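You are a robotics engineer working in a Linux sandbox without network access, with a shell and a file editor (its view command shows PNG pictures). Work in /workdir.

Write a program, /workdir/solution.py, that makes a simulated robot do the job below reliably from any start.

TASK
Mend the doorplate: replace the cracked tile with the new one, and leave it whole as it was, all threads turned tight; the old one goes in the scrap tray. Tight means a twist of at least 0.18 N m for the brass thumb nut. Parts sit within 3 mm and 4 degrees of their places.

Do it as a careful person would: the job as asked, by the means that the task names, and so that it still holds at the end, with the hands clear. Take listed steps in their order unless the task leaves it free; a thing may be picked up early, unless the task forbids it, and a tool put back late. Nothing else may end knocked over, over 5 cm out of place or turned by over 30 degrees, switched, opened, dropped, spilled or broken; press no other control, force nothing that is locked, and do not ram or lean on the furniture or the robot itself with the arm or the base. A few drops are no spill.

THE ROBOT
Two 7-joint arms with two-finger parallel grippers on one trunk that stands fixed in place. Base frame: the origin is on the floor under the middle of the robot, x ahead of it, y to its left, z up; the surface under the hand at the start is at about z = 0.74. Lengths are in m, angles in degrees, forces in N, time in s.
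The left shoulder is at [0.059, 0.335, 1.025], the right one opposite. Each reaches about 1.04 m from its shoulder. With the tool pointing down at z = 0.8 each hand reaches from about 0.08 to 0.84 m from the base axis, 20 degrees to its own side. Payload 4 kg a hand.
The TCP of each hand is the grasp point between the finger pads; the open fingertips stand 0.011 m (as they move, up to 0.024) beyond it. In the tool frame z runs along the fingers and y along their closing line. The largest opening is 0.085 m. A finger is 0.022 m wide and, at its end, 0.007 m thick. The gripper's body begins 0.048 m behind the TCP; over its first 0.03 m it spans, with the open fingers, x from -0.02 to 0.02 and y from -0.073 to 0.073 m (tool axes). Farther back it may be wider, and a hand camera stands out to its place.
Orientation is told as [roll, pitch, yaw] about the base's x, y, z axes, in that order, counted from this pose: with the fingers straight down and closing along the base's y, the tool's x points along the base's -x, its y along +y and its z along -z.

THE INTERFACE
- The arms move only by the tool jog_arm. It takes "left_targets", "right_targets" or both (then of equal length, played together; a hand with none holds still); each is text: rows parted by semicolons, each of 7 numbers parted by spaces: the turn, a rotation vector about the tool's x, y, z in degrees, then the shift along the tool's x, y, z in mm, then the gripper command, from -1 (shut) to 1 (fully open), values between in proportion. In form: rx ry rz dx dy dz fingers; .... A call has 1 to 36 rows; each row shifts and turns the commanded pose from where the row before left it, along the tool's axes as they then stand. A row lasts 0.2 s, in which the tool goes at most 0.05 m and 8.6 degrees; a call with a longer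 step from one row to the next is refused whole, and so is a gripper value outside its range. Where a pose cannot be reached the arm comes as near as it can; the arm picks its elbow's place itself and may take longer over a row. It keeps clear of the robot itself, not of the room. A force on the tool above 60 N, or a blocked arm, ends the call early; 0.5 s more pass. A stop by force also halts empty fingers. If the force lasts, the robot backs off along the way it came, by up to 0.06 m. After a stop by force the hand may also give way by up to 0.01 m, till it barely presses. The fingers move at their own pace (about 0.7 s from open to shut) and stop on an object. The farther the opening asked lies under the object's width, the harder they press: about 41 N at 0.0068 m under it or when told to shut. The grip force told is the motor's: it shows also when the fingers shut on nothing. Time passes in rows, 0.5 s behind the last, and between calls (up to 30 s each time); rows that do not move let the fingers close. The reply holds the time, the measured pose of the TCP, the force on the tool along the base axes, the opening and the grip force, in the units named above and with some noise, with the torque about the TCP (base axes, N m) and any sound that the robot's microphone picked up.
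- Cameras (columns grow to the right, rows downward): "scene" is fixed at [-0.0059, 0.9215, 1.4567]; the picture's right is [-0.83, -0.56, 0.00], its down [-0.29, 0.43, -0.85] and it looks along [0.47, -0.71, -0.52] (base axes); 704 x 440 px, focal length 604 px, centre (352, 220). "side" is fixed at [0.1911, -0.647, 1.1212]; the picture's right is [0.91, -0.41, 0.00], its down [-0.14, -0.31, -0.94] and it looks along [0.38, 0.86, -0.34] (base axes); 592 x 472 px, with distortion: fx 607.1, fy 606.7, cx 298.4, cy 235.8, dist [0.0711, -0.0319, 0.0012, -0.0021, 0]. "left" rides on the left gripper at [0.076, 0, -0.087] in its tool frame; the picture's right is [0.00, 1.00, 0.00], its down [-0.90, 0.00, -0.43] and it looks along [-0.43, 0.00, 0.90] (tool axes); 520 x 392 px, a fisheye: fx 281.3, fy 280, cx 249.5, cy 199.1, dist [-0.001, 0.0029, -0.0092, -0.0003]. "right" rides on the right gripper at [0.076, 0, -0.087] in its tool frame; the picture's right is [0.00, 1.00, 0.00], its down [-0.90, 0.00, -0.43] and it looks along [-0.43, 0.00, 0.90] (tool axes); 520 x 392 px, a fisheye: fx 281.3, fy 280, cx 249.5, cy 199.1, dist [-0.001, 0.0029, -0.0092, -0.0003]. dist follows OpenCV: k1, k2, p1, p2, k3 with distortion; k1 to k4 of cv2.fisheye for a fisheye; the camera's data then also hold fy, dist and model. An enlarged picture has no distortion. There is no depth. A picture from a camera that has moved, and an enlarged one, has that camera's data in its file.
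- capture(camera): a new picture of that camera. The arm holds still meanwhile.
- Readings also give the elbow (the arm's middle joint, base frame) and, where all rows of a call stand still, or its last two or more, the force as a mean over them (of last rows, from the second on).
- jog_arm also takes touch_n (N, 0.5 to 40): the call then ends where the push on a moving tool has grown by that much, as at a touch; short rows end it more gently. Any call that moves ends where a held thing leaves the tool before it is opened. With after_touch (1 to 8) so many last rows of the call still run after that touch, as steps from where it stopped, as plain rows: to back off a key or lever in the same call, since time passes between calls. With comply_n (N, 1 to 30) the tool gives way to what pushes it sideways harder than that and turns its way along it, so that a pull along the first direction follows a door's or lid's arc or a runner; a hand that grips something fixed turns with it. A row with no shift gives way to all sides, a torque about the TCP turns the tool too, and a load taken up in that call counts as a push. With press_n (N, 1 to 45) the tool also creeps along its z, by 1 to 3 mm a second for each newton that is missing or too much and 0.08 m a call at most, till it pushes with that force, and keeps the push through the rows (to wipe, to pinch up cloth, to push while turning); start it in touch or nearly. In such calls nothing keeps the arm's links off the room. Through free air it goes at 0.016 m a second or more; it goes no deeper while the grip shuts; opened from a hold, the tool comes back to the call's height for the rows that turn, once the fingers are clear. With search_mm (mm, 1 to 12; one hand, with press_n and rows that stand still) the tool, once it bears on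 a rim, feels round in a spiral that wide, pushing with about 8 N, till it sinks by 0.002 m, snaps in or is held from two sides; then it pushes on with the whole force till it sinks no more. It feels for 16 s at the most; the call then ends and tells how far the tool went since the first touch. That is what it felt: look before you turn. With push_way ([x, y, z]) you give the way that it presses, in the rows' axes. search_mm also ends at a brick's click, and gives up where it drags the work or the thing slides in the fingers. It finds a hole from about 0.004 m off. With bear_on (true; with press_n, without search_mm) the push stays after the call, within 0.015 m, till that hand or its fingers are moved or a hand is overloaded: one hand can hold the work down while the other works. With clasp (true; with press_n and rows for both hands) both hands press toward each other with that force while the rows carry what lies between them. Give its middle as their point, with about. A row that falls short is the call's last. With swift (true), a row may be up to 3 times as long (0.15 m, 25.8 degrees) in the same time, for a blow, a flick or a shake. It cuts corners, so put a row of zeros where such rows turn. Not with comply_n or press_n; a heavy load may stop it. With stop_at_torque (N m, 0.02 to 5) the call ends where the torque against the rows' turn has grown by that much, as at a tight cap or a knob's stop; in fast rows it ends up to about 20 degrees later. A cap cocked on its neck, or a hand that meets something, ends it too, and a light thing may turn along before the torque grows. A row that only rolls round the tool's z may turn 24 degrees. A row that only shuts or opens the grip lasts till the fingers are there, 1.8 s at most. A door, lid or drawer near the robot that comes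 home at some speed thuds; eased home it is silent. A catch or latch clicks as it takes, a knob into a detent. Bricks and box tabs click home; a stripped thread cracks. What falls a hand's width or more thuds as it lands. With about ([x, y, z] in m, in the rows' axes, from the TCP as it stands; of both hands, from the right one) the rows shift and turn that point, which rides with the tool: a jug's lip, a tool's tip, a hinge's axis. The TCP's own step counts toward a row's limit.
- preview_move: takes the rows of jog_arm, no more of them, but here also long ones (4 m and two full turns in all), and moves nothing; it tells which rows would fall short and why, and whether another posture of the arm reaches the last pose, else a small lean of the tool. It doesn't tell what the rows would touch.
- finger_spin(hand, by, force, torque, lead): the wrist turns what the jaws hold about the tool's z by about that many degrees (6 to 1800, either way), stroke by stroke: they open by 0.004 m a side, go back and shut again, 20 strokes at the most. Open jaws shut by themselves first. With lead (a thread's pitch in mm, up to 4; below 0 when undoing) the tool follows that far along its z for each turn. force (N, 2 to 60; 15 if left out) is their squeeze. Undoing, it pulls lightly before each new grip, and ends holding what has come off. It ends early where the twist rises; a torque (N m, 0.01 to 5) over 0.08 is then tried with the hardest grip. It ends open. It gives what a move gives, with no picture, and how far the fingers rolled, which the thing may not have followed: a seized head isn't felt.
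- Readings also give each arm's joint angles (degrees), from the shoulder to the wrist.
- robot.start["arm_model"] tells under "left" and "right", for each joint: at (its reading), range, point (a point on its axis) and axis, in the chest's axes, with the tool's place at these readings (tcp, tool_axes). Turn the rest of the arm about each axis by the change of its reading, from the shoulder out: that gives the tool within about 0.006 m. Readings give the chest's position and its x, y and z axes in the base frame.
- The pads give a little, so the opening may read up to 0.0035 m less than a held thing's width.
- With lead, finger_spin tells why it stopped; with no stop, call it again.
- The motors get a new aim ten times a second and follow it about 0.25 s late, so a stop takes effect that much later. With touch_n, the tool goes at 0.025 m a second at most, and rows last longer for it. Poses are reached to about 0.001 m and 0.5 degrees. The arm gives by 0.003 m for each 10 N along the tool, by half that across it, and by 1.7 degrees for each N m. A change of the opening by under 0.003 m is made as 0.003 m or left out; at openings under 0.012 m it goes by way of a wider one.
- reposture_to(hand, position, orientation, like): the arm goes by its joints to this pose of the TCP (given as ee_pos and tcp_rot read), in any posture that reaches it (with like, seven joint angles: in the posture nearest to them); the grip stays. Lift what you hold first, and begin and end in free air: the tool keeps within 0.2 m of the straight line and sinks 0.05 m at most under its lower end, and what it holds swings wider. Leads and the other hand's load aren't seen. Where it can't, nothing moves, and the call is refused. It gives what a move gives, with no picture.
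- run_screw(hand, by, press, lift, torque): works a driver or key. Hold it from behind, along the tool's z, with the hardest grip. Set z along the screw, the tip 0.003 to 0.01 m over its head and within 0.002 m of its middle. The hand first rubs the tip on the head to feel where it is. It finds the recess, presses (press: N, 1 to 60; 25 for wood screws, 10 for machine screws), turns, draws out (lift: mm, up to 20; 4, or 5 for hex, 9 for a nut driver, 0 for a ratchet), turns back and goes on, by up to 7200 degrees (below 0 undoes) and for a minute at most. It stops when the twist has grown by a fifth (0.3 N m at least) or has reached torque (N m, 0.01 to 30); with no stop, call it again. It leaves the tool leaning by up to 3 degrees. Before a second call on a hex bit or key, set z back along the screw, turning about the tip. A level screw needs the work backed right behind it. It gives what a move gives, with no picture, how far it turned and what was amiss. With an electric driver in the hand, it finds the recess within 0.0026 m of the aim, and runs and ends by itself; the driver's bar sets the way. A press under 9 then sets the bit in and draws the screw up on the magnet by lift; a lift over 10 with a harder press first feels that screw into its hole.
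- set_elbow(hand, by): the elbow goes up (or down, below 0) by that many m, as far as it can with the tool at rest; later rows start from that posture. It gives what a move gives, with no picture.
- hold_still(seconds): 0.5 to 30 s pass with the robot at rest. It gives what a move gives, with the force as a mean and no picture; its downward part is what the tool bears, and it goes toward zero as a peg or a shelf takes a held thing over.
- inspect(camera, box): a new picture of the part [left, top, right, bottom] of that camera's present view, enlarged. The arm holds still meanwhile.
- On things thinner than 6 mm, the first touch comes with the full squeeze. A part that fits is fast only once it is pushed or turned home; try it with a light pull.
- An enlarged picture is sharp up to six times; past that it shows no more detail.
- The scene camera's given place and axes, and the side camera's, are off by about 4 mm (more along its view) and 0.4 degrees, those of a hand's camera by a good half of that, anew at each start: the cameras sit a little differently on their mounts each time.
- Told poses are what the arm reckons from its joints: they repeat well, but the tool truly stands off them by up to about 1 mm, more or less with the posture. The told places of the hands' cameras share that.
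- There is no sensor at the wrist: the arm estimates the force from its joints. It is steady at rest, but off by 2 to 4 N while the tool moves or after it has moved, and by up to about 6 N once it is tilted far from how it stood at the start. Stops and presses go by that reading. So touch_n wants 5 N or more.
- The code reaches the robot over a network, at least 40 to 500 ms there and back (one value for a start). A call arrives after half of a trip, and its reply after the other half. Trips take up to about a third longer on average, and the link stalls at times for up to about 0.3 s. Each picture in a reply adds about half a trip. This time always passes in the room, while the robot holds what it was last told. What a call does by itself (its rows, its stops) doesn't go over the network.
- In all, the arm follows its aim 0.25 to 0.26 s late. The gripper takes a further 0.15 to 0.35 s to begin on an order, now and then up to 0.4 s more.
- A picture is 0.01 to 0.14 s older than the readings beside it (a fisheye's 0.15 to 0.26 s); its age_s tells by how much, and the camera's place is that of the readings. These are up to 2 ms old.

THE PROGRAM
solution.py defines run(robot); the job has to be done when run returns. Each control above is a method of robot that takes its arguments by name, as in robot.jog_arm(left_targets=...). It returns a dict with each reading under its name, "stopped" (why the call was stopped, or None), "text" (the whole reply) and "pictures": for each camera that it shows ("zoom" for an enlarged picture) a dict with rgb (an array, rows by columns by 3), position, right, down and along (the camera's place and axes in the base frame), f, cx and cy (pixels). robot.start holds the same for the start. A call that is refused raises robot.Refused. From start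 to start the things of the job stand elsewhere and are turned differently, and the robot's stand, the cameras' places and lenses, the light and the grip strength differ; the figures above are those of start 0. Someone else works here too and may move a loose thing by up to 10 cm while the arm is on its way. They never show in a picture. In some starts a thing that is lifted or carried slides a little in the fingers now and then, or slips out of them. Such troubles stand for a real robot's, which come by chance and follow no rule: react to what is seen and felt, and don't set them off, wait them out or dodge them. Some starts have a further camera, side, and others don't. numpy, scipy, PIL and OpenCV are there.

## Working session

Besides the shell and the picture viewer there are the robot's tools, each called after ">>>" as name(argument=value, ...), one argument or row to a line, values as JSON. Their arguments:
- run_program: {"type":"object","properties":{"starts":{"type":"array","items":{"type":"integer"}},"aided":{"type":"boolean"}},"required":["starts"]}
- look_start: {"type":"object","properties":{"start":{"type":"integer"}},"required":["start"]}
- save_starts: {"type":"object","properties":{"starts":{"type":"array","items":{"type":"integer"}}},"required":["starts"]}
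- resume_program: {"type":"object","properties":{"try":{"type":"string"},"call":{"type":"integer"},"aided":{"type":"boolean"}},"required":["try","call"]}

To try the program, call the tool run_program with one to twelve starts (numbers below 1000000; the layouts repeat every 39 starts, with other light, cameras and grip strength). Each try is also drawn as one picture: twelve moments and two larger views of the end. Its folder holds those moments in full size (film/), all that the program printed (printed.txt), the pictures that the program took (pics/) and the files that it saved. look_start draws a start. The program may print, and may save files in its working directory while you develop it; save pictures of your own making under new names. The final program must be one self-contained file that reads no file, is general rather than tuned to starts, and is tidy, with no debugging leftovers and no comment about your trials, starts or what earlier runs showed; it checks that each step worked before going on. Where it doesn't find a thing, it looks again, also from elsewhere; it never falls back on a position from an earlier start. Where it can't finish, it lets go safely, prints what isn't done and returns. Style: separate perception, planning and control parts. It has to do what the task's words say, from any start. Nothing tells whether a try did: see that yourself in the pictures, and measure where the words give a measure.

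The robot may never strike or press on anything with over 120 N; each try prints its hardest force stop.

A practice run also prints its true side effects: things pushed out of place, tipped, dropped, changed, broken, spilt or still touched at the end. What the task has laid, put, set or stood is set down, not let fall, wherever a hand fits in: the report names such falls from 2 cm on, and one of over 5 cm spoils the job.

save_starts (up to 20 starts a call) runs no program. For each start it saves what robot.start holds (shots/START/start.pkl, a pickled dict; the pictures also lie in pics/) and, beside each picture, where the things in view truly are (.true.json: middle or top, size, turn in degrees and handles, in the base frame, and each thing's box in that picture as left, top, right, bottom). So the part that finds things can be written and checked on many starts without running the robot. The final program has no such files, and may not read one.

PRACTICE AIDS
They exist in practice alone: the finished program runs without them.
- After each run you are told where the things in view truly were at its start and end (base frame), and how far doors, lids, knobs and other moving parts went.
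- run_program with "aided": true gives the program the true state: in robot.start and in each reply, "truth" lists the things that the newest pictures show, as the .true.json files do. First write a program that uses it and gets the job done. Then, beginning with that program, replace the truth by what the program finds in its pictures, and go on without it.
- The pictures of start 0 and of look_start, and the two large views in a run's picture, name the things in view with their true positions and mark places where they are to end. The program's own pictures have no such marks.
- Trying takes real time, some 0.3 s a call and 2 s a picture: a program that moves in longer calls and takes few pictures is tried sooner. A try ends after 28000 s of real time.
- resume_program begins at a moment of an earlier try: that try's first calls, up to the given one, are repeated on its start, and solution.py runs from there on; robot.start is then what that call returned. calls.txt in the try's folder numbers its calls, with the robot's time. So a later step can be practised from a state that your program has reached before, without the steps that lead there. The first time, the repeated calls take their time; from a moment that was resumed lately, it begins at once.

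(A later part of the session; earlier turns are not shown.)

View /workdir/pics/scenes0.png

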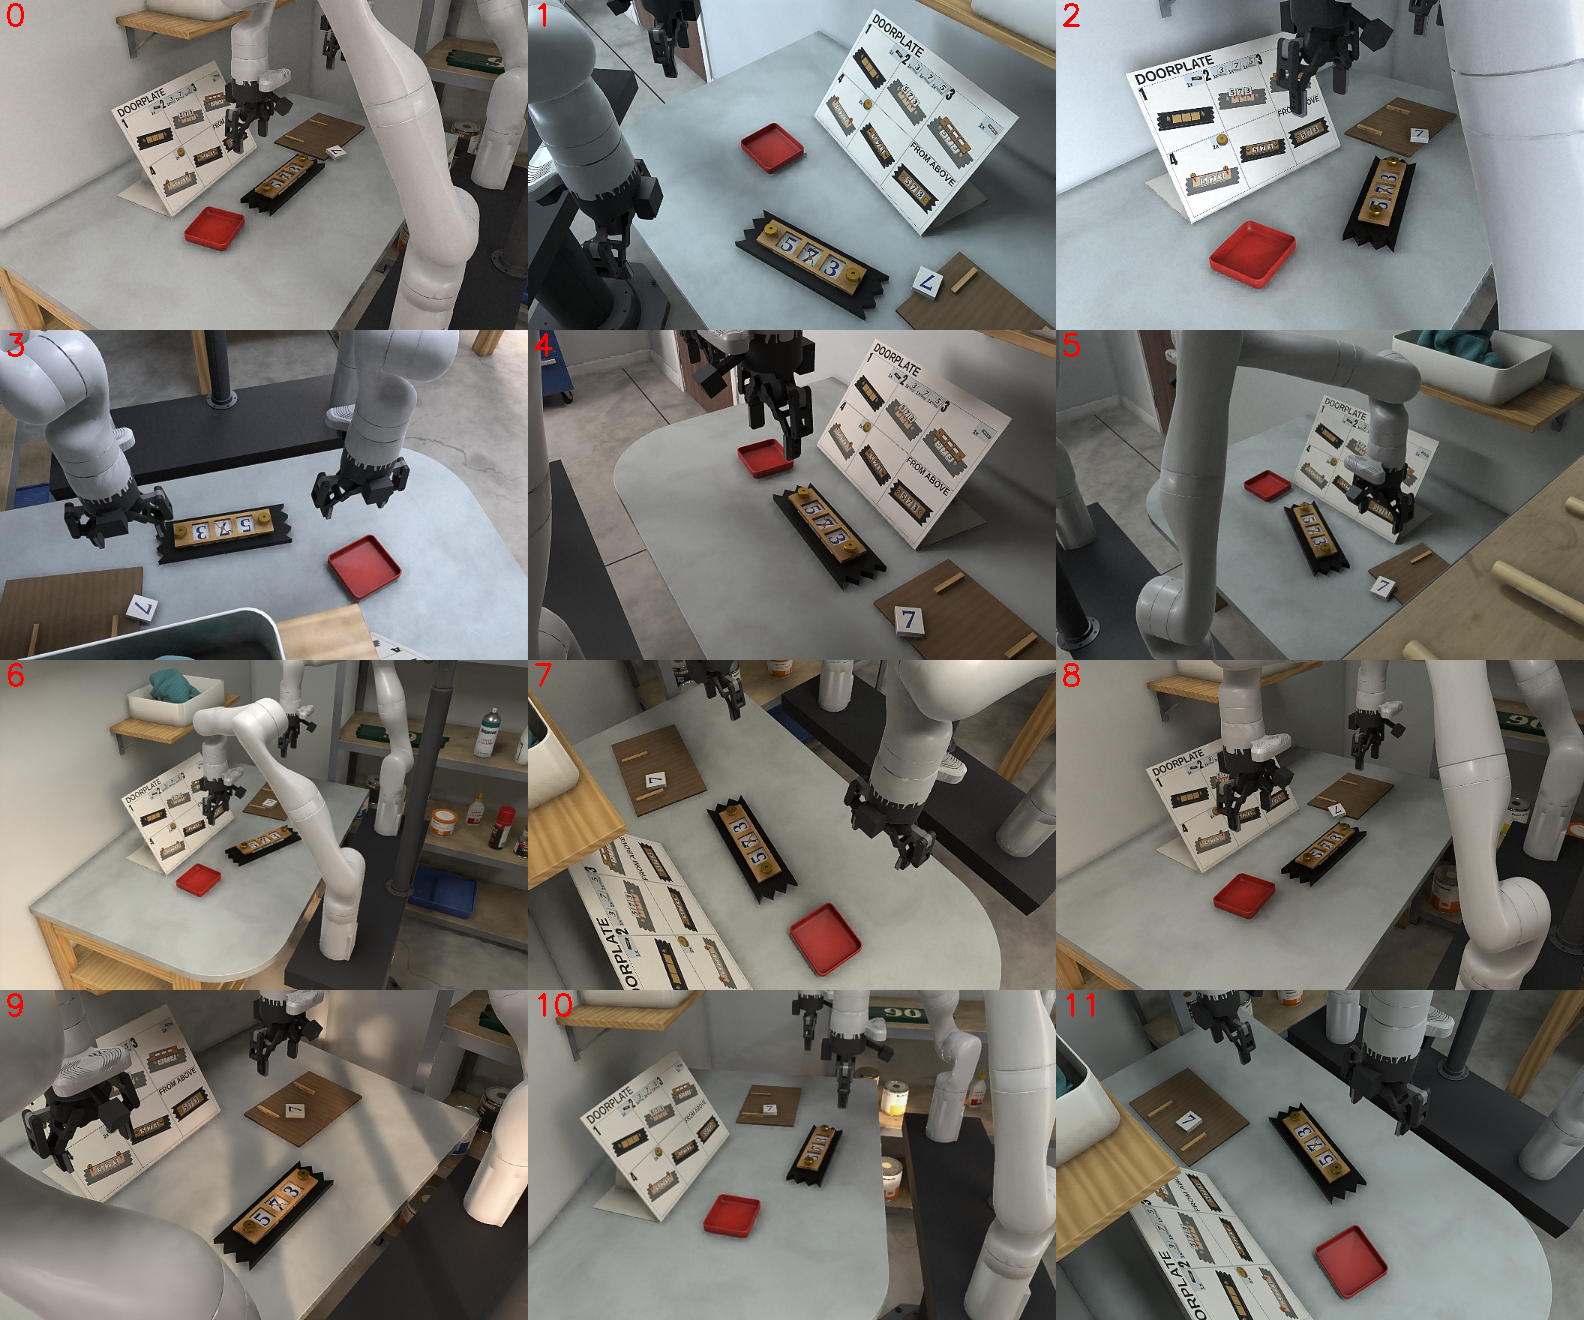

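View /workdir/pics/scenes24.png

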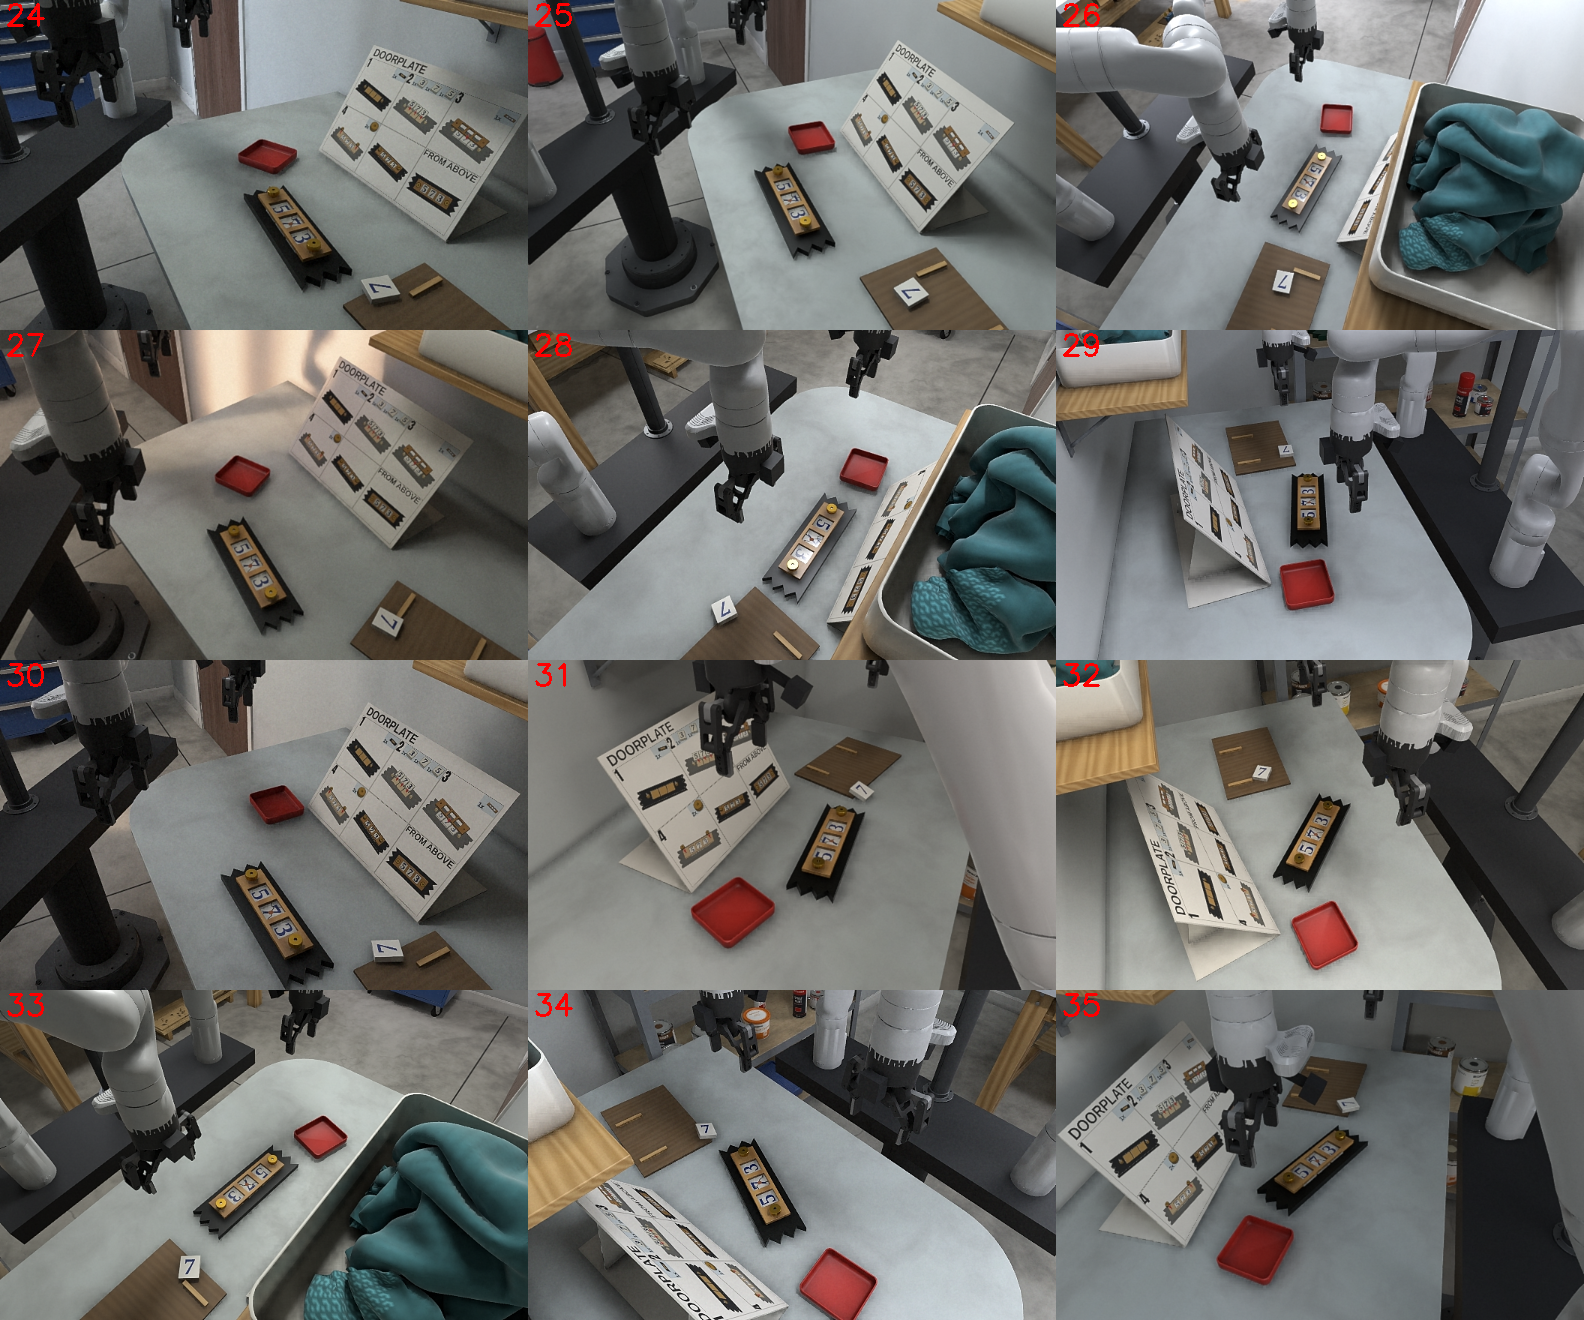

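```bash
cd /workdir; cat > solution.py <<'E'
import numpy as np, pickle
from scipy.spatial.transform import Rotation as Rot
R0=np.diag([-1.,1,-1])
def pose(r,h):
    return np.array(r[h+'_ee_pos']), Rot.from_euler('xyz',r[h+'_tcp_rot'],degrees=True).as_matrix()@R0
def rows(p0,Ra,p1,Rb,g):
    n=int(max(1,np.ceil(np.linalg.norm(p1-p0)/0.04),np.ceil(np.degrees(Rot.from_matrix(Ra.T@Rb).magnitude())/8)))
    rv=Rot.from_matrix(Ra.T@Rb).as_rotvec()/n
    out=[];R=Ra
    for i in range(n):
        d=R.T@(p1-p0)/n*1000
        out.append(' '.join('%.3f'%v for v in [*np.degrees(rv),*d,g]))
        R=R@Rot.from_rotvec(rv).as_matrix()
    return ';'.join(out)
def run(robot):
    r=robot.start
    print([k for k in r])
    print(r['truth'])
    def go(h,p,e,g=1,**k):
        nonlocal r
        p0,Ra=pose(r,h)
        r=robot.jog_arm(**{h+'_targets':rows(p0,Ra,np.array(p),Rot.from_euler('xyz',e,degrees=True).as_matrix()@R0,g)},**k)
        print(p,e,r['text'],list(r.get('pictures',{})))
    z=robot.inspect(camera='side',box=[350,80,592,350]); print(z['text'])
    print({k:v for k,v in z['pictures']['zoom'].items() if k!='rgb'},z['pictures']['zoom']['rgb'].shape)
    go('left',[0.45,0.35,1.0],[0,0,0])
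    go('right',[0.55,0.012,0.90],[0,0,0])
    z=robot.capture(camera='right'); print(z['text'])
    z=robot.inspect(camera='right',box=[100,40,400,265])
    print({k:v for k,v in z['pictures']['zoom'].items() if k!='rgb'},z['pictures']['zoom']['rgb'].shape)
    z=robot.inspect(camera='right',box=[200,100,300,200])
    print({k:v for k,v in z['pictures']['zoom'].items() if k!='rgb'},z['pictures']['zoom']['rgb'].shape)
    go('right',[0.56,0.012,0.95],[0,-45,0])
    z=robot.capture(camera='right')
    z=robot.inspect(camera='right',box=[100,40,400,265])
    z=robot.inspect(camera='side',box=[250,240,430,390])
E
```

```text
(no output)
```

>>> run_program(
  starts=[0],
  aided=true,
)

```text
start 0: the program ran to its end; ended at 11 s after 10 calls; force stops 0; side effects: none; picture: runs/003_start0/film.png
truly, at the start (base frame, m): doorplate back middle [0.53, 0.012, 0.762], turned -91.0 degrees; new tile middle [0.483, -0.213, 0.752], turned -20.0 degrees; number five tile middle [0.53, 0.061, 0.758], turned -91.0 degrees; number three tile middle [0.529, -0.037, 0.758], turned -91.0 degrees; tile frame middle [0.53, 0.012, 0.769], turned -91.0 degrees; brass thumb nut middle [0.531, 0.103, 0.78], turned -91.0 degrees; brass thumb nut middle [0.528, -0.079, 0.78], turned -91.0 degrees; cracked tile middle [0.53, 0.012, 0.758], turned -91.0 degrees; scrap tray top [0.561, 0.283, 0.744], turned -79.0 degrees; scrap tray middle [0.561, 0.283, 0.752], turned -79.0 degrees; tile board middle [0.584, -0.306, 0.748], turned -93.0 degrees; doorplate leaflet middle [0.794, 0.101, 0.873], turned -86.0 degrees
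truly, at the end (base frame, m): doorplate back middle [0.53, 0.012, 0.762], turned -91.0 degrees; new tile middle [0.483, -0.213, 0.752], turned -20.0 degrees; number five tile middle [0.53, 0.061, 0.758], turned -91.0 degrees; number three tile middle [0.529, -0.037, 0.758], turned -91.0 degrees; tile frame middle [0.53, 0.012, 0.769], turned -91.0 degrees; brass thumb nut middle [0.531, 0.103, 0.78], turned -91.0 degrees; brass thumb nut middle [0.528, -0.079, 0.78], turned -91.0 degrees; cracked tile middle [0.53, 0.012, 0.758], turned -91.0 degrees; scrap tray top [0.561, 0.283, 0.744], turned -79.0 degrees; doorplate leaflet middle [0.794, 0.101, 0.873], turned -86.0 degrees; scrap tray middle [0.561, 0.283, 0.752], turned -79.0 degrees; tile board middle [0.584, -0.306, 0.748], turned -93.0 degrees
]
right_ft_torque: [0.02, -0.02, -0.07]
right_grip_width: 0.0852
right_gripper_force: 0.1
right_joint angles: [-16.0, 29.3, -51.7, 79.9, 22.8, 81.6, 144.6]
right_elbow: [0.2519, -0.3931, 1.3941]
left joints allow a turn about the tool's z of: [60.0, -360.0]
chest position: [0.0001, 0.0001, 1.0248]
chest axes: [[1.0, 0.0001, 0.0], [-0.0001, 1.0, 0.0], [0.0, 0.0, 1.0]] []
[0.55, 0.012, 0.9] [0, 0, 0] time_s: 5.1
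left_ee_pos: [0.4506, 0.3498, 1.0]
left_tcp_rot: [0.0, 0.0, 0.0]
left_ft_force: [-0.3, -0.8, 1.1]
left_ft_torque: [0.16, 0.0, -0.01]
left_grip_width: 0.0852
left_gripper_force: 0.1
left_joint angles: [-32.3, 18.1, -38.4, 98.1, 12.0, 68.0, 170.7]
left_elbow: [0.1631, 0.403, 1.4261]
right_ee_pos: [0.5506, 0.0111, 0.9011]
right_tcp_rot: [0.1, -0.1, 0.0]
right_ft_force: [0.9, -0.5, 1.2]
right_ft_torque: [-0.03, 0.09, -0.13]
right_grip_width: 0.0852
right_gripper_force: 0.1
right_joint angles: [16.7, 52.3, -42.0, 63.1, 33.1, 75.5, 125.3]
right_elbow: [0.379, -0.242, 1.285]
right joints allow a turn about the tool's z of: [340.0, -60.0]
chest position: [0.0001, 0.0001, 1.0248]
chest axes: [[1.0, 0.0, 0.0], [0.0, 1.0, 0.0], [0.0, 0.0, 1.0]] []
taken
{'position': array([0.4747, 0.0112, 0.9878]), 'right': array([5.0e-04, 1.0e+00, 1.1e-03]), 'down': array([ 9.021e-01, -9.000e-04,  4.315e-01]), 'along': array([ 4.315e-01,  8.000e-04, -9.021e-01]), 'f': 383.6, 'cx': 258.6, 'cy': 347.2, 'age_s': 0.236} (520, 520, 3)
{'position': array([0.4747, 0.0112, 0.9877]), 'right': array([5.0e-04, 1.0e+00, 1.1e-03]), 'down': array([ 9.021e-01, -9.000e-04,  4.314e-01]), 'along': array([ 4.314e-01,  8.000e-04, -9.021e-01]), 'f': 1378.8, 'cx': 257.3, 'cy': 515.3, 'age_s': 0.259} (520, 520, 3)
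[0.56, 0.012, 0.95] [0, -45, 0] time_s: 9.4
left_ee_pos: [0.4506, 0.3498, 1.0001]
left_tcp_rot: [0.0, 0.0, 0.0]
left_ft_force: [-0.7, -0.4, -0.2]
left_ft_torque: [0.09, -0.04, 0.0]
left_grip_width: 0.0852
left_gripper_force: 0.0
left_joint angles: [-32.3, 18.0, -38.4, 98.1, 12.0, 67.9, 170.7]
left_elbow: [0.1631, 0.403, 1.4261]
right_ee_pos: [0.5597, 0.0123, 0.9487]
right_tcp_rot: [-0.4, -44.9, 0.1]
right_ft_force: [1.8, -1.2, 1.6]
right_ft_torque: [-0.06, 0.39, -0.12]
right_grip_width: 0.0852
right_gripper_force: 0.0
right_joint angles: [43.5, 31.7, -10.3, 102.4, 74.3, 40.5, 71.4]
right_elbow: [0.223, -0.1821, 1.3831]
right joints allow a turn about the tool's z of: [360.0, -100.0]
chest position: [0.0001, 0.0001, 1.0248]
chest axes: [[1.0, 0.0, 0.0], [0.0, 1.0, 0.0], [0.0, 0.0, 1.0]] []
```

```bash
cd /workdir; ls -R runs/003_start0; cat runs/003_start0/calls.txt; head -c 5000 runs/003_start0/printed.txt
```

```text
runs/003_start0:
calls.txt
film
film.png
pics
printed.txt
solution.py

runs/003_start0/film:
00_0s.png
01_0s.png
02_5s.png
03_5s.png
04_5s.png
05_5s.png
06_10s.png
07_10s.png
08_10s.png
09_10s.png
10_11s.png
11_11s.png

runs/003_start0/pics:
000_left.json
000_left.png
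000_right.json
000_right.png
000_scene.json
000_scene.png
000_side.json
000_side.png
001_zoom.json
001_zoom.png
005_right.json
005_right.png
006_zoom.json
006_zoom.png
007_zoom.json
007_zoom.png
009_right.json
009_right.png
010_zoom.json
010_zoom.png
012_zoom.json
012_zoom.png
1 0.2 s inspect
2 2.1 s jog_arm
3 5.1 s jog_arm
4 5.4 s capture
5 5.8 s inspect
6 6.3 s inspect
7 9.4 s jog_arm
8 9.7 s capture
9 10.2 s inspect
10 10.6 s inspect
['stopped', 'text', 'time_s', 'left_ee_pos', 'left_tcp_rot', 'left_ft_force', 'left_ft_torque', 'left_grip_width', 'left_gripper_force', 'left_joint angles', 'left_elbow', 'right_ee_pos', 'right_tcp_rot', 'right_ft_force', 'right_ft_torque', 'right_grip_width', 'right_gripper_force', 'right_joint angles', 'right_elbow', 'chest position', 'chest axes', 'truth', 'pictures', 'arm_model']
[{'name': 'doorplate back', 'centre': [0.53, 0.012, 0.762], 'size': [0.3, 0.096, 0.044], 'yaw': -91.0, 'tilt': 0, 'foot_top_z': [0.74, 0.784]}, {'name': 'new tile', 'centre': [0.483, -0.213, 0.752], 'size': [0.044, 0.05, 0.013], 'yaw': -20.0, 'tilt': 13, 'foot_top_z': [0.74, 0.765]}, {'name': 'number five tile', 'centre': [0.53, 0.061, 0.758], 'size': [0.044, 0.05, 0.013], 'yaw': -91.0, 'tilt': 0, 'foot_top_z': [0.752, 0.765]}, {'name': 'number three tile', 'centre': [0.529, -0.037, 0.758], 'size': [0.044, 0.05, 0.013], 'yaw': -91.0, 'tilt': 0, 'foot_top_z': [0.752, 0.765]}, {'name': 'tile frame', 'centre': [0.53, 0.012, 0.769], 'size': [0.214, 0.058, 0.008], 'yaw': -91.0, 'tilt': 0, 'foot_top_z': [0.765, 0.773]}, {'name': 'brass thumb nut', 'centre': [0.531, 0.103, 0.78], 'size': [0.026, 0.026, 0.015], 'yaw': -91.0, 'tilt': 0, 'foot_top_z': [0.773, 0.788]}, {'name': 'brass thumb nut', 'centre': [0.528, -0.079, 0.78], 'size': [0.026, 0.026, 0.015], 'yaw': -91.0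, 'tilt': 0, 'foot_top_z': [0.773, 0.788]}, {'name': 'cracked tile', 'centre': [0.53, 0.012, 0.758], 'size': [0.044, 0.05, 0.013], 'yaw': -91.0, 'tilt': 0, 'foot_top_z': [0.752, 0.765]}, {'name': 'scrap tray', 'top': [0.561, 0.283, 0.744], 'size': [0.114, 0.104], 'yaw': -79.0}, {'name': 'scrap tray', 'centre': [0.561, 0.283, 0.752], 'size': [0.12, 0.11, 0.024], 'yaw': -79.0, 'tilt': 0, 'foot_top_z': [0.74, 0.764]}, {'name': 'tile board', 'centre': [0.584, -0.306, 0.748], 'size': [0.28, 0.19, 0.016], 'yaw': -93.0, 'tilt': 0, 'foot_top_z': [0.74, 0.756]}, {'name': 'doorplate leaflet', 'centre': [0.794, 0.101, 0.873], 'size': [0.42, 0.193, 0.265], 'yaw': -86.0, 'tilt': 0, 'foot_top_z': [0.74, 1.005]}]
1.77 times; it has an f, cx and cy of its own
{'position': array([ 0.1911, -0.647 ,  1.1212]), 'right': array([ 0.914 , -0.4057,  0.    ]), 'down': array([-0.1379, -0.3107, -0.9404]), 'along': array([ 0.3815,  0.8596, -0.3399]), 'f': 1073.9, 'cx': 72.7, 'cy': 274.6, 'age_s': 0.056} (476, 592, 3)
[0.45, 0.35, 1.0] [0, 0, 0] time_s: 2.1
left_ee_pos: [0.4504, 0.3503, 1.0001]
left_tcp_rot: [-0.1, -0.1, 0.0]
left_ft_force: [0.3, -1.2, -0.5]
left_ft_torque: [0.24, 0.05, -0.11]
left_grip_width: 0.0852
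left_gripper_force: 0.1
left_joint angles: [-32.4, 18.0, -38.5, 98.2, 11.9, 67.9, 170.8]
left_elbow: [0.1631, 0.403, 1.4261]
right_ee_pos: [0.5024, -0.207, 1.0413]
right_tcp_rot: [0.1, 0.0, 0.0]
right_ft_force: [0.0, -0.2, 0.7]
right_ft_torque: [0.02, -0.02, -0.07]
right_grip_width: 0.0852
right_gripper_force: 0.1
right_joint angles: [-16.0, 29.3, -51.7, 79.9, 22.8, 81.6, 144.6]
right_elbow: [0.2519, -0.3931, 1.3941]
left joints allow a turn about the tool's z of: [60.0, -360.0]
chest position: [0.0001, 0.0001, 1.0248]
chest axes: [[1.0, 0.0001, 0.0], [-0.0001, 1.0, 0.0], [0.0, 0.0, 1.0]] []
[0.55, 0.012, 0.9] [0, 0, 0] time_s: 5.1
left_ee_pos: [0.4506, 0.3498, 1.0]
left_tcp_rot: [0.0, 0.0, 0.0]
left_ft_force: [-0.3, -0.8, 1.1]
left_ft_torque: [0.16, 0.0, -0.01]
left_grip_width: 0.0852
left_gripper_force: 0.1
left_joint angles: [-32.3, 18.1, -38.4, 98.1, 12.0, 68.0, 170.7]
left_elbow: [0.1631, 0.403, 1.4261]
right_ee_pos: [0.5506, 0.0111, 0.9011]
right_tcp_rot: [0.1, -0.1, 0.0]
right_ft_force: [0.9, -0.5, 1.2]
right_ft_torque: [-0.03, 0.09, -0.13]
right_grip_width: 0.0852
right_gripper_force: 0.1
right_joint angles: [16.7, 52.3, -42.0, 63.1, 33.1, 75.5, 125.3]
right_elbow: [0.379, -0.242, 1.285]
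right joints allow a turn about the tool's z of: [340.0, -60.0]
chest position: [0.0001, 0.0001, 1.0248]
chest axes: [[1.0, 0.0, 0.0], [0.0, 1.0, 0.0], [0.0, 0.0, 1.0]] []
taken
{'position': array([0.4747, 0.0112, 0.9878]), 'right': array([5.0e-04, 1.0e+00, 1.1e-03]), 'down': array([ 9.021e-01, -9.000e-04,  4.315e-01]), 'along': array([ 4.315e-01,  8.000e-04, -9.021e-01]), 'f': 383.6, 'cx': 258.6, 'cy': 347.2, 'age_s': 0.236} (520, 520, 3)
{'position': array([0.4747, 0.0112, 0.9877]), 'right': array([5.0e-04, 1.0e+00, 1.1e-03]), 'down': array([ 9.021e-01, -9.000e-04,  4.314e-01]), 'along': array([ 4.314e-01,  8.000e-04, -9.021e-01]), 'f': 1378.8, 'cx': 257.3, 'cy': 515.3, 'age_s': 0.259} (520, 520, 3)
[0.56, 0.012, 0.95] [0, -45, 0] time_s: 9.4
left_ee_pos: [0.4506, 0.3498, 1.0001]
left_tcp_rot: [0.0, 0.0, 0.0]
left_ft_force: [-0.7, -0.4, -0.2]
left_ft_torque: [0.09, -0.04, 0.0]
left_grip_width: 0.0852
left_gripper_force: 0.0
left_joint angles: [-32.3, 18.0, -38.4, 98.1, 12.0, 67.9, 170.7]
left_elbow: [0.1631, 0.403, 1.4261]
right_ee_pos: [0.5597, 0.0123, 0.9487]
right_tcp_rot: [-0.4, -44.9, 0.1]
right_ft_force: [1.8, -1.2, 1.6]
right_ft_torque: [-0.06, 0.39, -0.12]
right_grip_width: 0.0852
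righ
```

```bash
cd /workdir; cat > mont.py <<'E'
import sys,cv2,numpy as np
def mont(files,out,cols=3,size=520):
    ims=[]
    for f in files:
        im=cv2.imread(f) if isinstance(f,str) else f
        s=size/max(im.shape[:2]); im=cv2.resize(im,None,fx=s,fy=s,interpolation=cv2.INTER_AREA if s<1 else cv2.INTER_CUBIC)
        c=np.zeros((size,size,3),np.uint8); c[:im.shape[0],:im.shape[1]]=im[:size,:size]
        if isinstance(f,str): cv2.putText(c,'/'.join(f.split('/')[-3::2]),(3,14),0,0.45,(0,0,255),1)
        ims.append(c)
    while len(ims)%cols: ims.append(np.zeros((size,size,3),np.uint8))
    cv2.imwrite(out,np.vstack([np.hstack(ims[i:i+cols]) for i in range(0,len(ims),cols)]))
if __name__=='__main__':
    mont(sys.argv[4:],sys.argv[1],int(sys.argv[2]),int(sys.argv[3]))
E
P=runs/003_start0/pics; python3 mont.py pics/m.png 3 520 $P/001_zoom.png $P/005_right.png $P/006_zoom.png $P/007_zoom.png $P/010_zoom.png $P/012_zoom.png
```

```text
(no output)
```

View /workdir/pics/m.png

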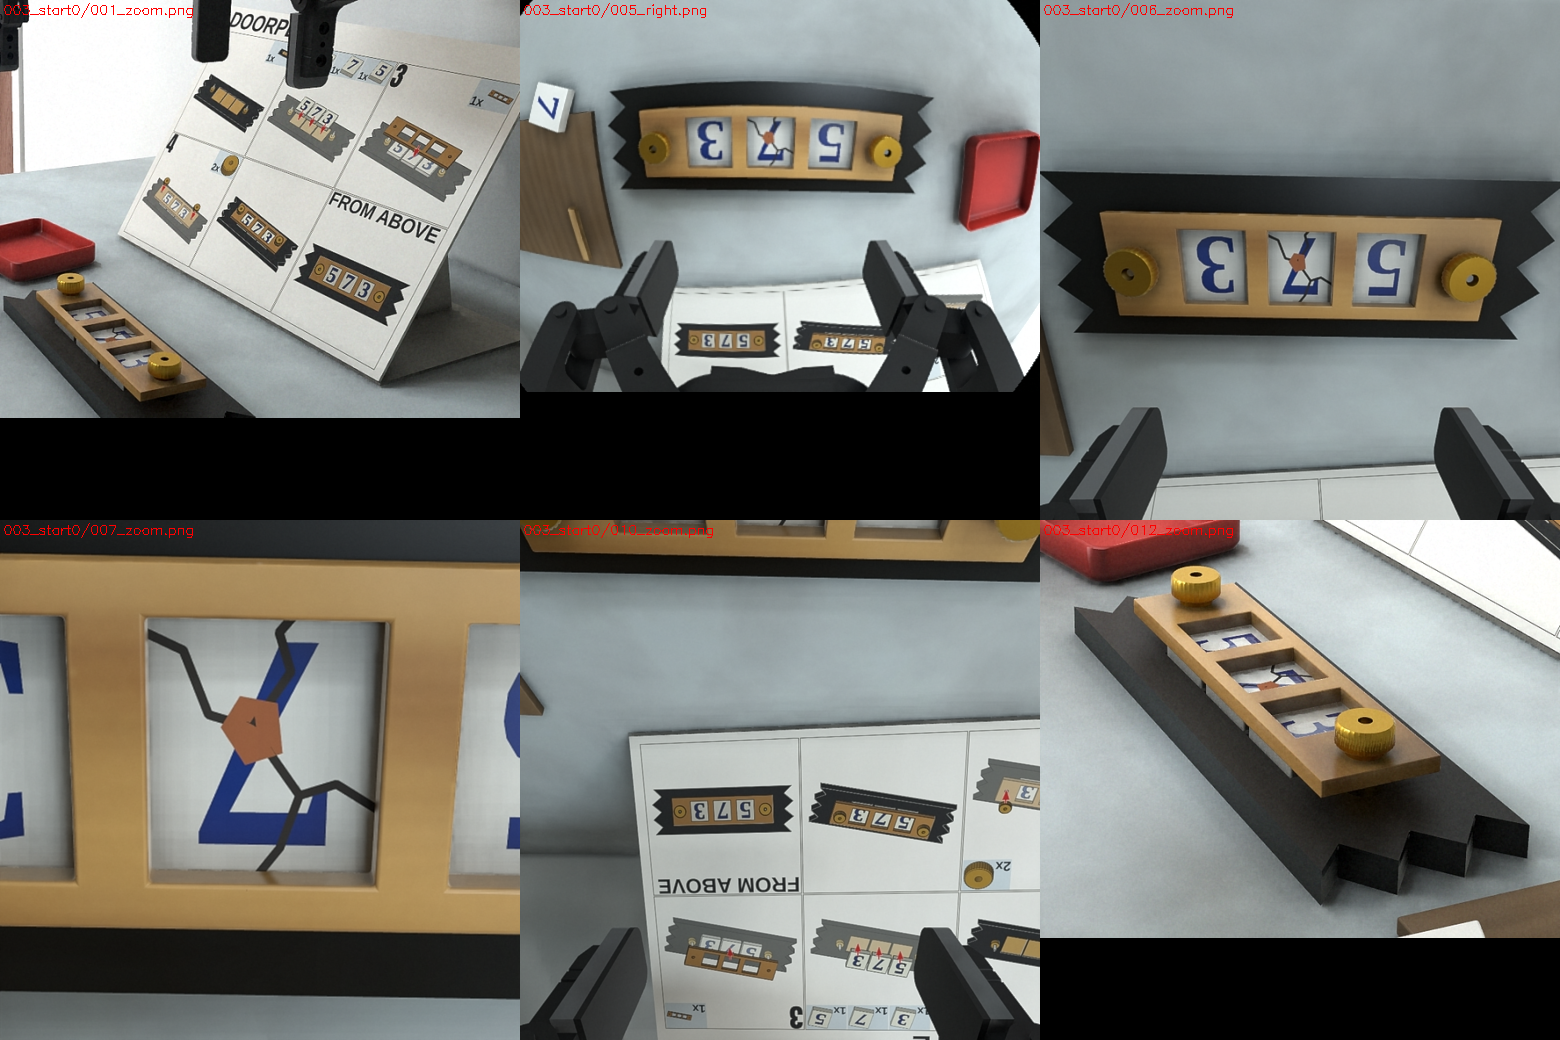

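```bash
cd /workdir; mkdir -p dev; cat > dev/probe_base.py <<'E'
import numpy as np, pickle
from scipy.spatial.transform import Rotation as Rot
R0=np.diag([-1.,1,-1])
np.set_printoptions(precision=4,suppress=True,linewidth=160)
def RE(e): return Rot.from_euler('xyz',e,degrees=True).as_matrix()@R0
def ext(w): return 0.011+np.sqrt(0.0575**2-(0.037-(0.085-w)/2)**2)-0.044
def gc(w): return w/0.085*2-1
class P:
    def __init__(s,robot):
        s.robot=robot; s.r=robot.start; s.g={h:(gc(min(.085,s.r[h+'_grip_width'])) if s.r[h+'_gripper_force']<3 else -1) for h in('left','right')}
        s.truth=s.r.get('truth')
    def pose(s,h): return np.array(s.r[h+'_ee_pos']), RE(s.r[h+'_tcp_rot'])
    def show(s,h,tag=''):
        r=s.r
        extra=[l for l in r['text'].split('\n') if not l.startswith(('left_','right_','chest','time_s')) and 'joints allow' not in l]
        print(tag,'t',r['time_s'],r[h+'_ee_pos'],r[h+'_tcp_rot'],'F',r[h+'_ft_force'],'T',r[h+'_ft_torque'],'w',r[h+'_grip_width'],r[h+'_gripper_force'],'q',r[h+'_joint angles'],'stop',r['stopped'],extra)
    def call(s,name,h,**k):
        s.r=getattr(s.robot,name)(**k); s.show(h,name+str({a:b for a,b in k.items() if 'targets' not in a})); return s.r
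    def go(s,h,p=None,e=None,g=None,step=0.04,still=0,**k):
        p0,Ra=s.pose(h); p1=p0 if p is None else np.array(p,float); Rb=Ra if e is None else RE(e)
        if g is not None: s.g[h]=g
        n=int(max(1,np.ceil(np.linalg.norm(p1-p0)/step),np.ceil(np.degrees(Rot.from_matrix(Ra.T@Rb).magnitude())/8)))
        rv=Rot.from_matrix(Ra.T@Rb).as_rotvec()/n
        out=[];R=Ra
        for i in range(n):
            d=R.T@(p1-p0)/n*1000
            out.append(' '.join('%.3f'%v for v in [*np.degrees(rv),*d,s.g[h]]))
            R=R@Rot.from_rotvec(rv).as_matrix()
        out+=['0 0 0 0 0 0 %.3f'%s.g[h]]*still
        return s.call('jog_arm',h,**{h+'_targets':';'.join(out)},**k)
    def grip(s,h,g,n=1,**k):
        s.g[h]=g
        return s.call('jog_arm',h,**{h+'_targets':';'.join(['0 0 0 0 0 0 %.3f'%g]*n)},**k)
    def pic(s,cam,box=None):
        z=s.robot.capture(camera=cam) if box is None else s.robot.inspect(camera=cam,box=box)
        if z.get('truth'): s.truth=z['truth']
        return z
    def tr(s,*names):
        for t in s.truth or []:
            if 'centre' in t and (not names or any(n in t['name'] for n in names)): print('   truth',t['name'],t['centre'],t['yaw'],t['tilt'],t['foot_top_z'])
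E
cat dev/probe_base.py > solution.py; cat >> solution.py <<'E'
def run(robot):
    s=P(robot); h='right'
    s.go('left',[0.45,0.35,1.0],[0,0,0])
    n=np.array([0.5284,-0.079,0.799])
    s.go(h,n+[0,0,0.06],[0,0,-91],g=gc(0.045))
    s.go(h,n+[0,0,0.02],[0,0,-91])
    s.go(h,n+[0,0,0.02],[0,0,-91])
    s.pic(h,[170,130,330,290])
    s.go(h,n,[0,0,-91],touch_n=8)
    s.go(h,n,[0,0,-91])
    s.pic(h,[170,150,330,310])
    s.call('finger_spin',h,hand=h,by=-360,lead=-1.0,force=30,torque=1.0)
    print(s.r['text'])
    s.pic(h,[170,150,330,310]); s.pic('side',[300,280,420,370]); s.tr('nut','back')
    s.call('finger_spin',h,hand=h,by=-720,lead=-1.0,force=30)
    s.pic(h,[170,150,330,310]); s.pic('side',[300,280,420,370]); s.tr('nut','back')
E
```

```text
(no output)
```

>>> run_program(
  starts=[0],
  aided=true,
)

```text
start 0: the program ran to its end; ended at 129 s after 14 calls; force stops 0; side effects: none; picture: runs/004_start0/film.png
truly, at the start (base frame, m): doorplate back middle [0.53, 0.012, 0.762], turned -91.0 degrees; new tile middle [0.483, -0.213, 0.752], turned -20.0 degrees; number five tile middle [0.53, 0.061, 0.758], turned -91.0 degrees; number three tile middle [0.529, -0.037, 0.758], turned -91.0 degrees; tile frame middle [0.53, 0.012, 0.769], turned -91.0 degrees; brass thumb nut middle [0.531, 0.103, 0.78], turned -91.0 degrees; brass thumb nut middle [0.528, -0.079, 0.78], turned -91.0 degrees; cracked tile middle [0.53, 0.012, 0.758], turned -91.0 degrees; scrap tray top [0.561, 0.283, 0.744], turned -79.0 degrees; scrap tray middle [0.561, 0.283, 0.752], turned -79.0 degrees; tile board middle [0.584, -0.306, 0.748], turned -93.0 degrees; doorplate leaflet middle [0.794, 0.101, 0.873], turned -86.0 degrees
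truly, at the end (base frame, m): doorplate back middle [0.528, 0.012, 0.762], turned -91.0 degrees; new tile middle [0.483, -0.213, 0.752], turned -20.0 degrees; number five tile middle [0.529, 0.061, 0.758], turned -91.0 degrees; number three tile middle [0.527, -0.037, 0.758], turned -91.0 degrees; tile frame middle [0.528, 0.012, 0.769], turned -91.0 degrees; brass thumb nut middle [0.53, 0.103, 0.78], turned -91.0 degrees; brass thumb nut middle [0.526, -0.079, 0.783], turned -93.0 degrees; cracked tile middle [0.528, 0.012, 0.758], turned -91.0 degrees; scrap tray top [0.561, 0.283, 0.744], turned -79.0 degrees; tile board middle [0.584, -0.306, 0.748], turned -93.0 degrees; scrap tray middle [0.561, 0.283, 0.752], turned -79.0 degrees; doorplate leaflet middle [0.794, 0.101, 0.873], turned -86.0 degrees
.8] stop None []
jog_arm{} t 6.0 [0.5277, -0.0793, 0.8189] [0.1, 0.2, -90.9] F [0.0, -0.6, 2.1] T [-0.04, 0.01, -0.1] w 0.0452 0.1 q [16.1, 45.5, -20.6, 86.1, 18.6, 51.5, 46.6] stop None []
jog_arm{} t 7.0 [0.5285, -0.0788, 0.8192] [0.2, 0.2, -90.9] F [0.3, 0.0, 2.0] T [-0.06, 0.03, -0.21] w 0.0452 0.1 q [16.1, 45.6, -20.6, 85.9, 18.5, 51.6, 46.6] stop None []
jog_arm{'touch_n': 8} t 9.1 [0.5283, -0.0791, 0.7992] [-0.3, -0.1, -91.4] F [0.8, -0.7, 2.0] T [-0.07, 0.14, 0.02] w 0.0452 0.0 q [16.6, 47.5, -19.8, 86.2, 19.0, 49.9, 45.8] stop None []
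jog_arm{} t 10.1 [0.5281, -0.0791, 0.7989] [0.4, -0.2, -90.9] F [0.5, -1.1, 1.6] T [0.08, 0.06, 0.02] w 0.0452 0.0 q [16.9, 47.2, -19.6, 86.9, 19.5, 49.0, 45.6] stop None []
finger_spin{'hand': 'right', 'by': -360, 'lead': -1.0, 'force': 30, 'torque': 1.0} t 52.0 [0.5268, -0.0792, 0.7998] [0.7, -0.4, -90.7] F [0.5, -0.7, 2.2] T [0.0, 0.12, -0.15] w 0.0387 0.0 q [17.3, 46.8, -19.1, 87.4, 19.5, 48.7, 45.6] stop None ['fingers rolled: -360.0', 'strokes: 4']
time_s: 52.0
left_ee_pos: [0.4502, 0.3497, 1.0001]
left_tcp_rot: [0.0, 0.0, 0.0]
left_ft_force: [0.5, -0.3, 0.1]
left_mean force: [0.46, -0.24, 0.13]
left_ft_torque: [0.03, 0.05, -0.03]
left_grip_width: 0.0852
left_gripper_force: 0.0
left_joint angles: [-32.3, 18.0, -38.5, 98.2, 12.0, 67.9, 170.7]
left_elbow: [0.1631, 0.4029, 1.4261]
right_ee_pos: [0.5268, -0.0792, 0.7998]
right_tcp_rot: [0.7, -0.4, -90.7]
right_ft_force: [0.5, -0.7, 2.2]
right_mean force: [0.42, -0.8, 2.03]
right_ft_torque: [0.0, 0.12, -0.15]
right_grip_width: 0.0387
right_gripper_force: 0.0
right_joint angles: [17.3, 46.8, -19.1, 87.4, 19.5, 48.7, 45.6]
right_elbow: [0.353, -0.244, 1.314]
chest position: [0.0001, 0.0001, 1.0248]
chest axes: [[1.0, 0.0, 0.0], [0.0, 1.0, 0.0], [0.0, 0.0, 1.0]]
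fingers rolled: -360.0
strokes: 4
   truth doorplate back [0.528, 0.012, 0.762] -92.0 0 [0.74, 0.784]
   truth brass thumb nut [0.53, 0.103, 0.78] -92.0 0 [0.773, 0.788]
   truth brass thumb nut [0.525, -0.079, 0.781] -91.0 0 [0.774, 0.789]
finger_spin{'hand': 'right', 'by': -720, 'lead': -1.0, 'force': 30} t 128.2 [0.5272, -0.0796, 0.8014] [1.4, -0.6, -90.8] F [1.6, -1.2, 2.6] T [0.07, 0.23, -0.11] w 0.0387 0.1 q [17.9, 46.3, -18.5, 87.9, 19.7, 48.1, 45.0] stop None ['fingers rolled: -720.0', 'strokes: 6']
   truth doorplate back [0.528, 0.012, 0.762] -91.0 0 [0.74, 0.784]
   truth brass thumb nut [0.53, 0.103, 0.78] -91.0 0 [0.773, 0.788]
   truth brass thumb nut [0.526, -0.079, 0.783] -93.0 0 [0.776, 0.791]
```

```bash
cd /workdir; P=runs/004_start0/pics; ls $P; python3 mont.py pics/m.png 3 450 $P/*zoom.png
```

```text
000_left.json
000_left.png
000_right.json
000_right.png
000_scene.json
000_scene.png
000_side.json
000_side.png
006_zoom.json
006_zoom.png
009_zoom.json
009_zoom.png
012_zoom.json
012_zoom.png
013_zoom.json
013_zoom.png
016_zoom.json
016_zoom.png
017_zoom.json
017_zoom.png
```

View /workdir/pics/m.png

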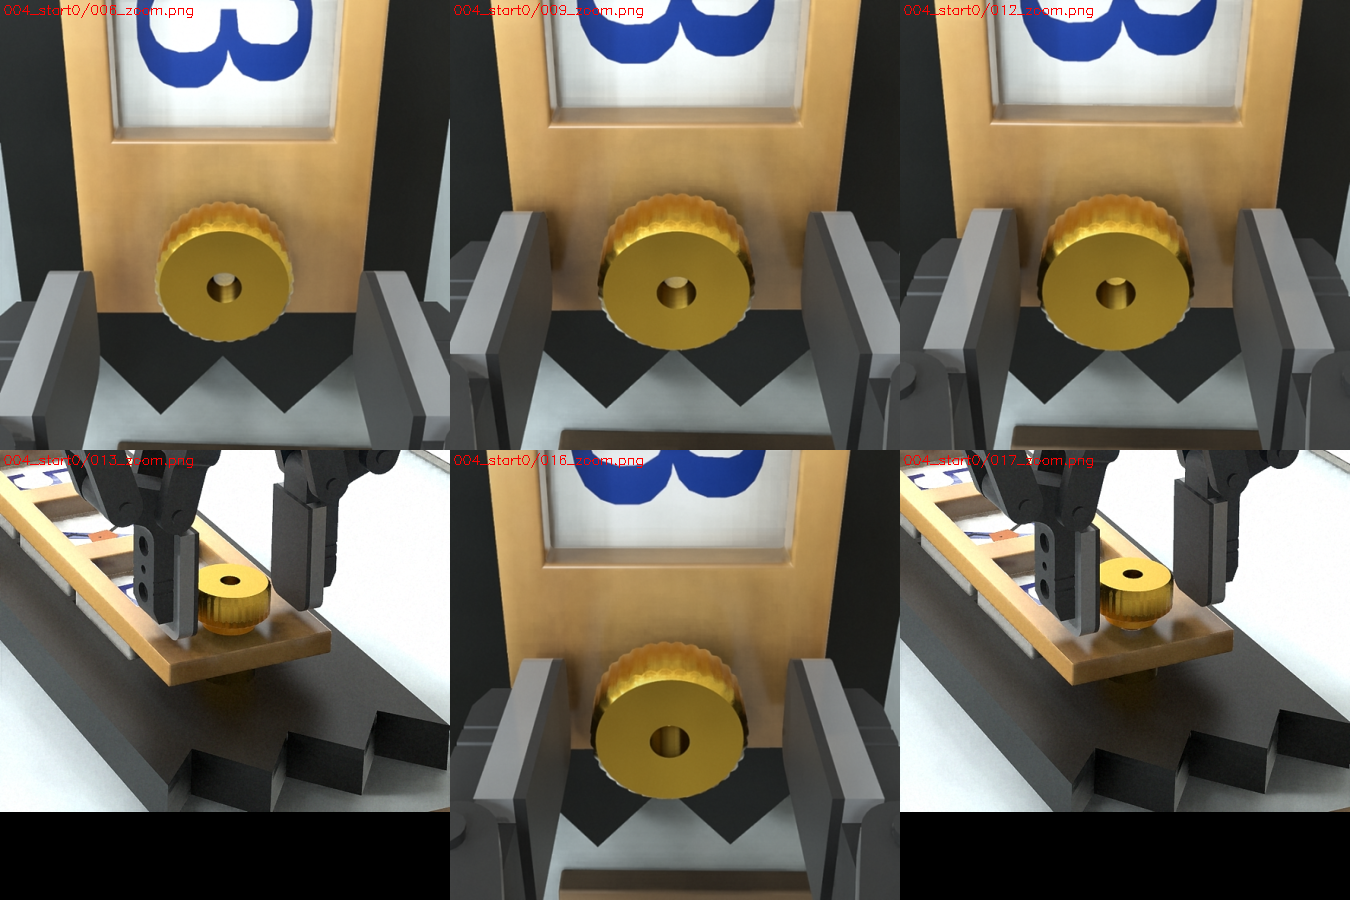

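```bash
cd /workdir; cat dev/probe_base.py > solution.py; cat >> solution.py <<'E'
def run(robot):
    s=P(robot); h='right'
    for i in range(6):
        r=s.call('finger_spin',h,hand=h,by=-720,lead=-1.0,force=15)
        s.pic('side',[300,280,420,370]); s.tr('nut','back')
        if r[h+'_gripper_force']>3: break
    print(s.r['text'])
    s.pic(h,[170,150,330,310])
E
```

```text
(no output)
```

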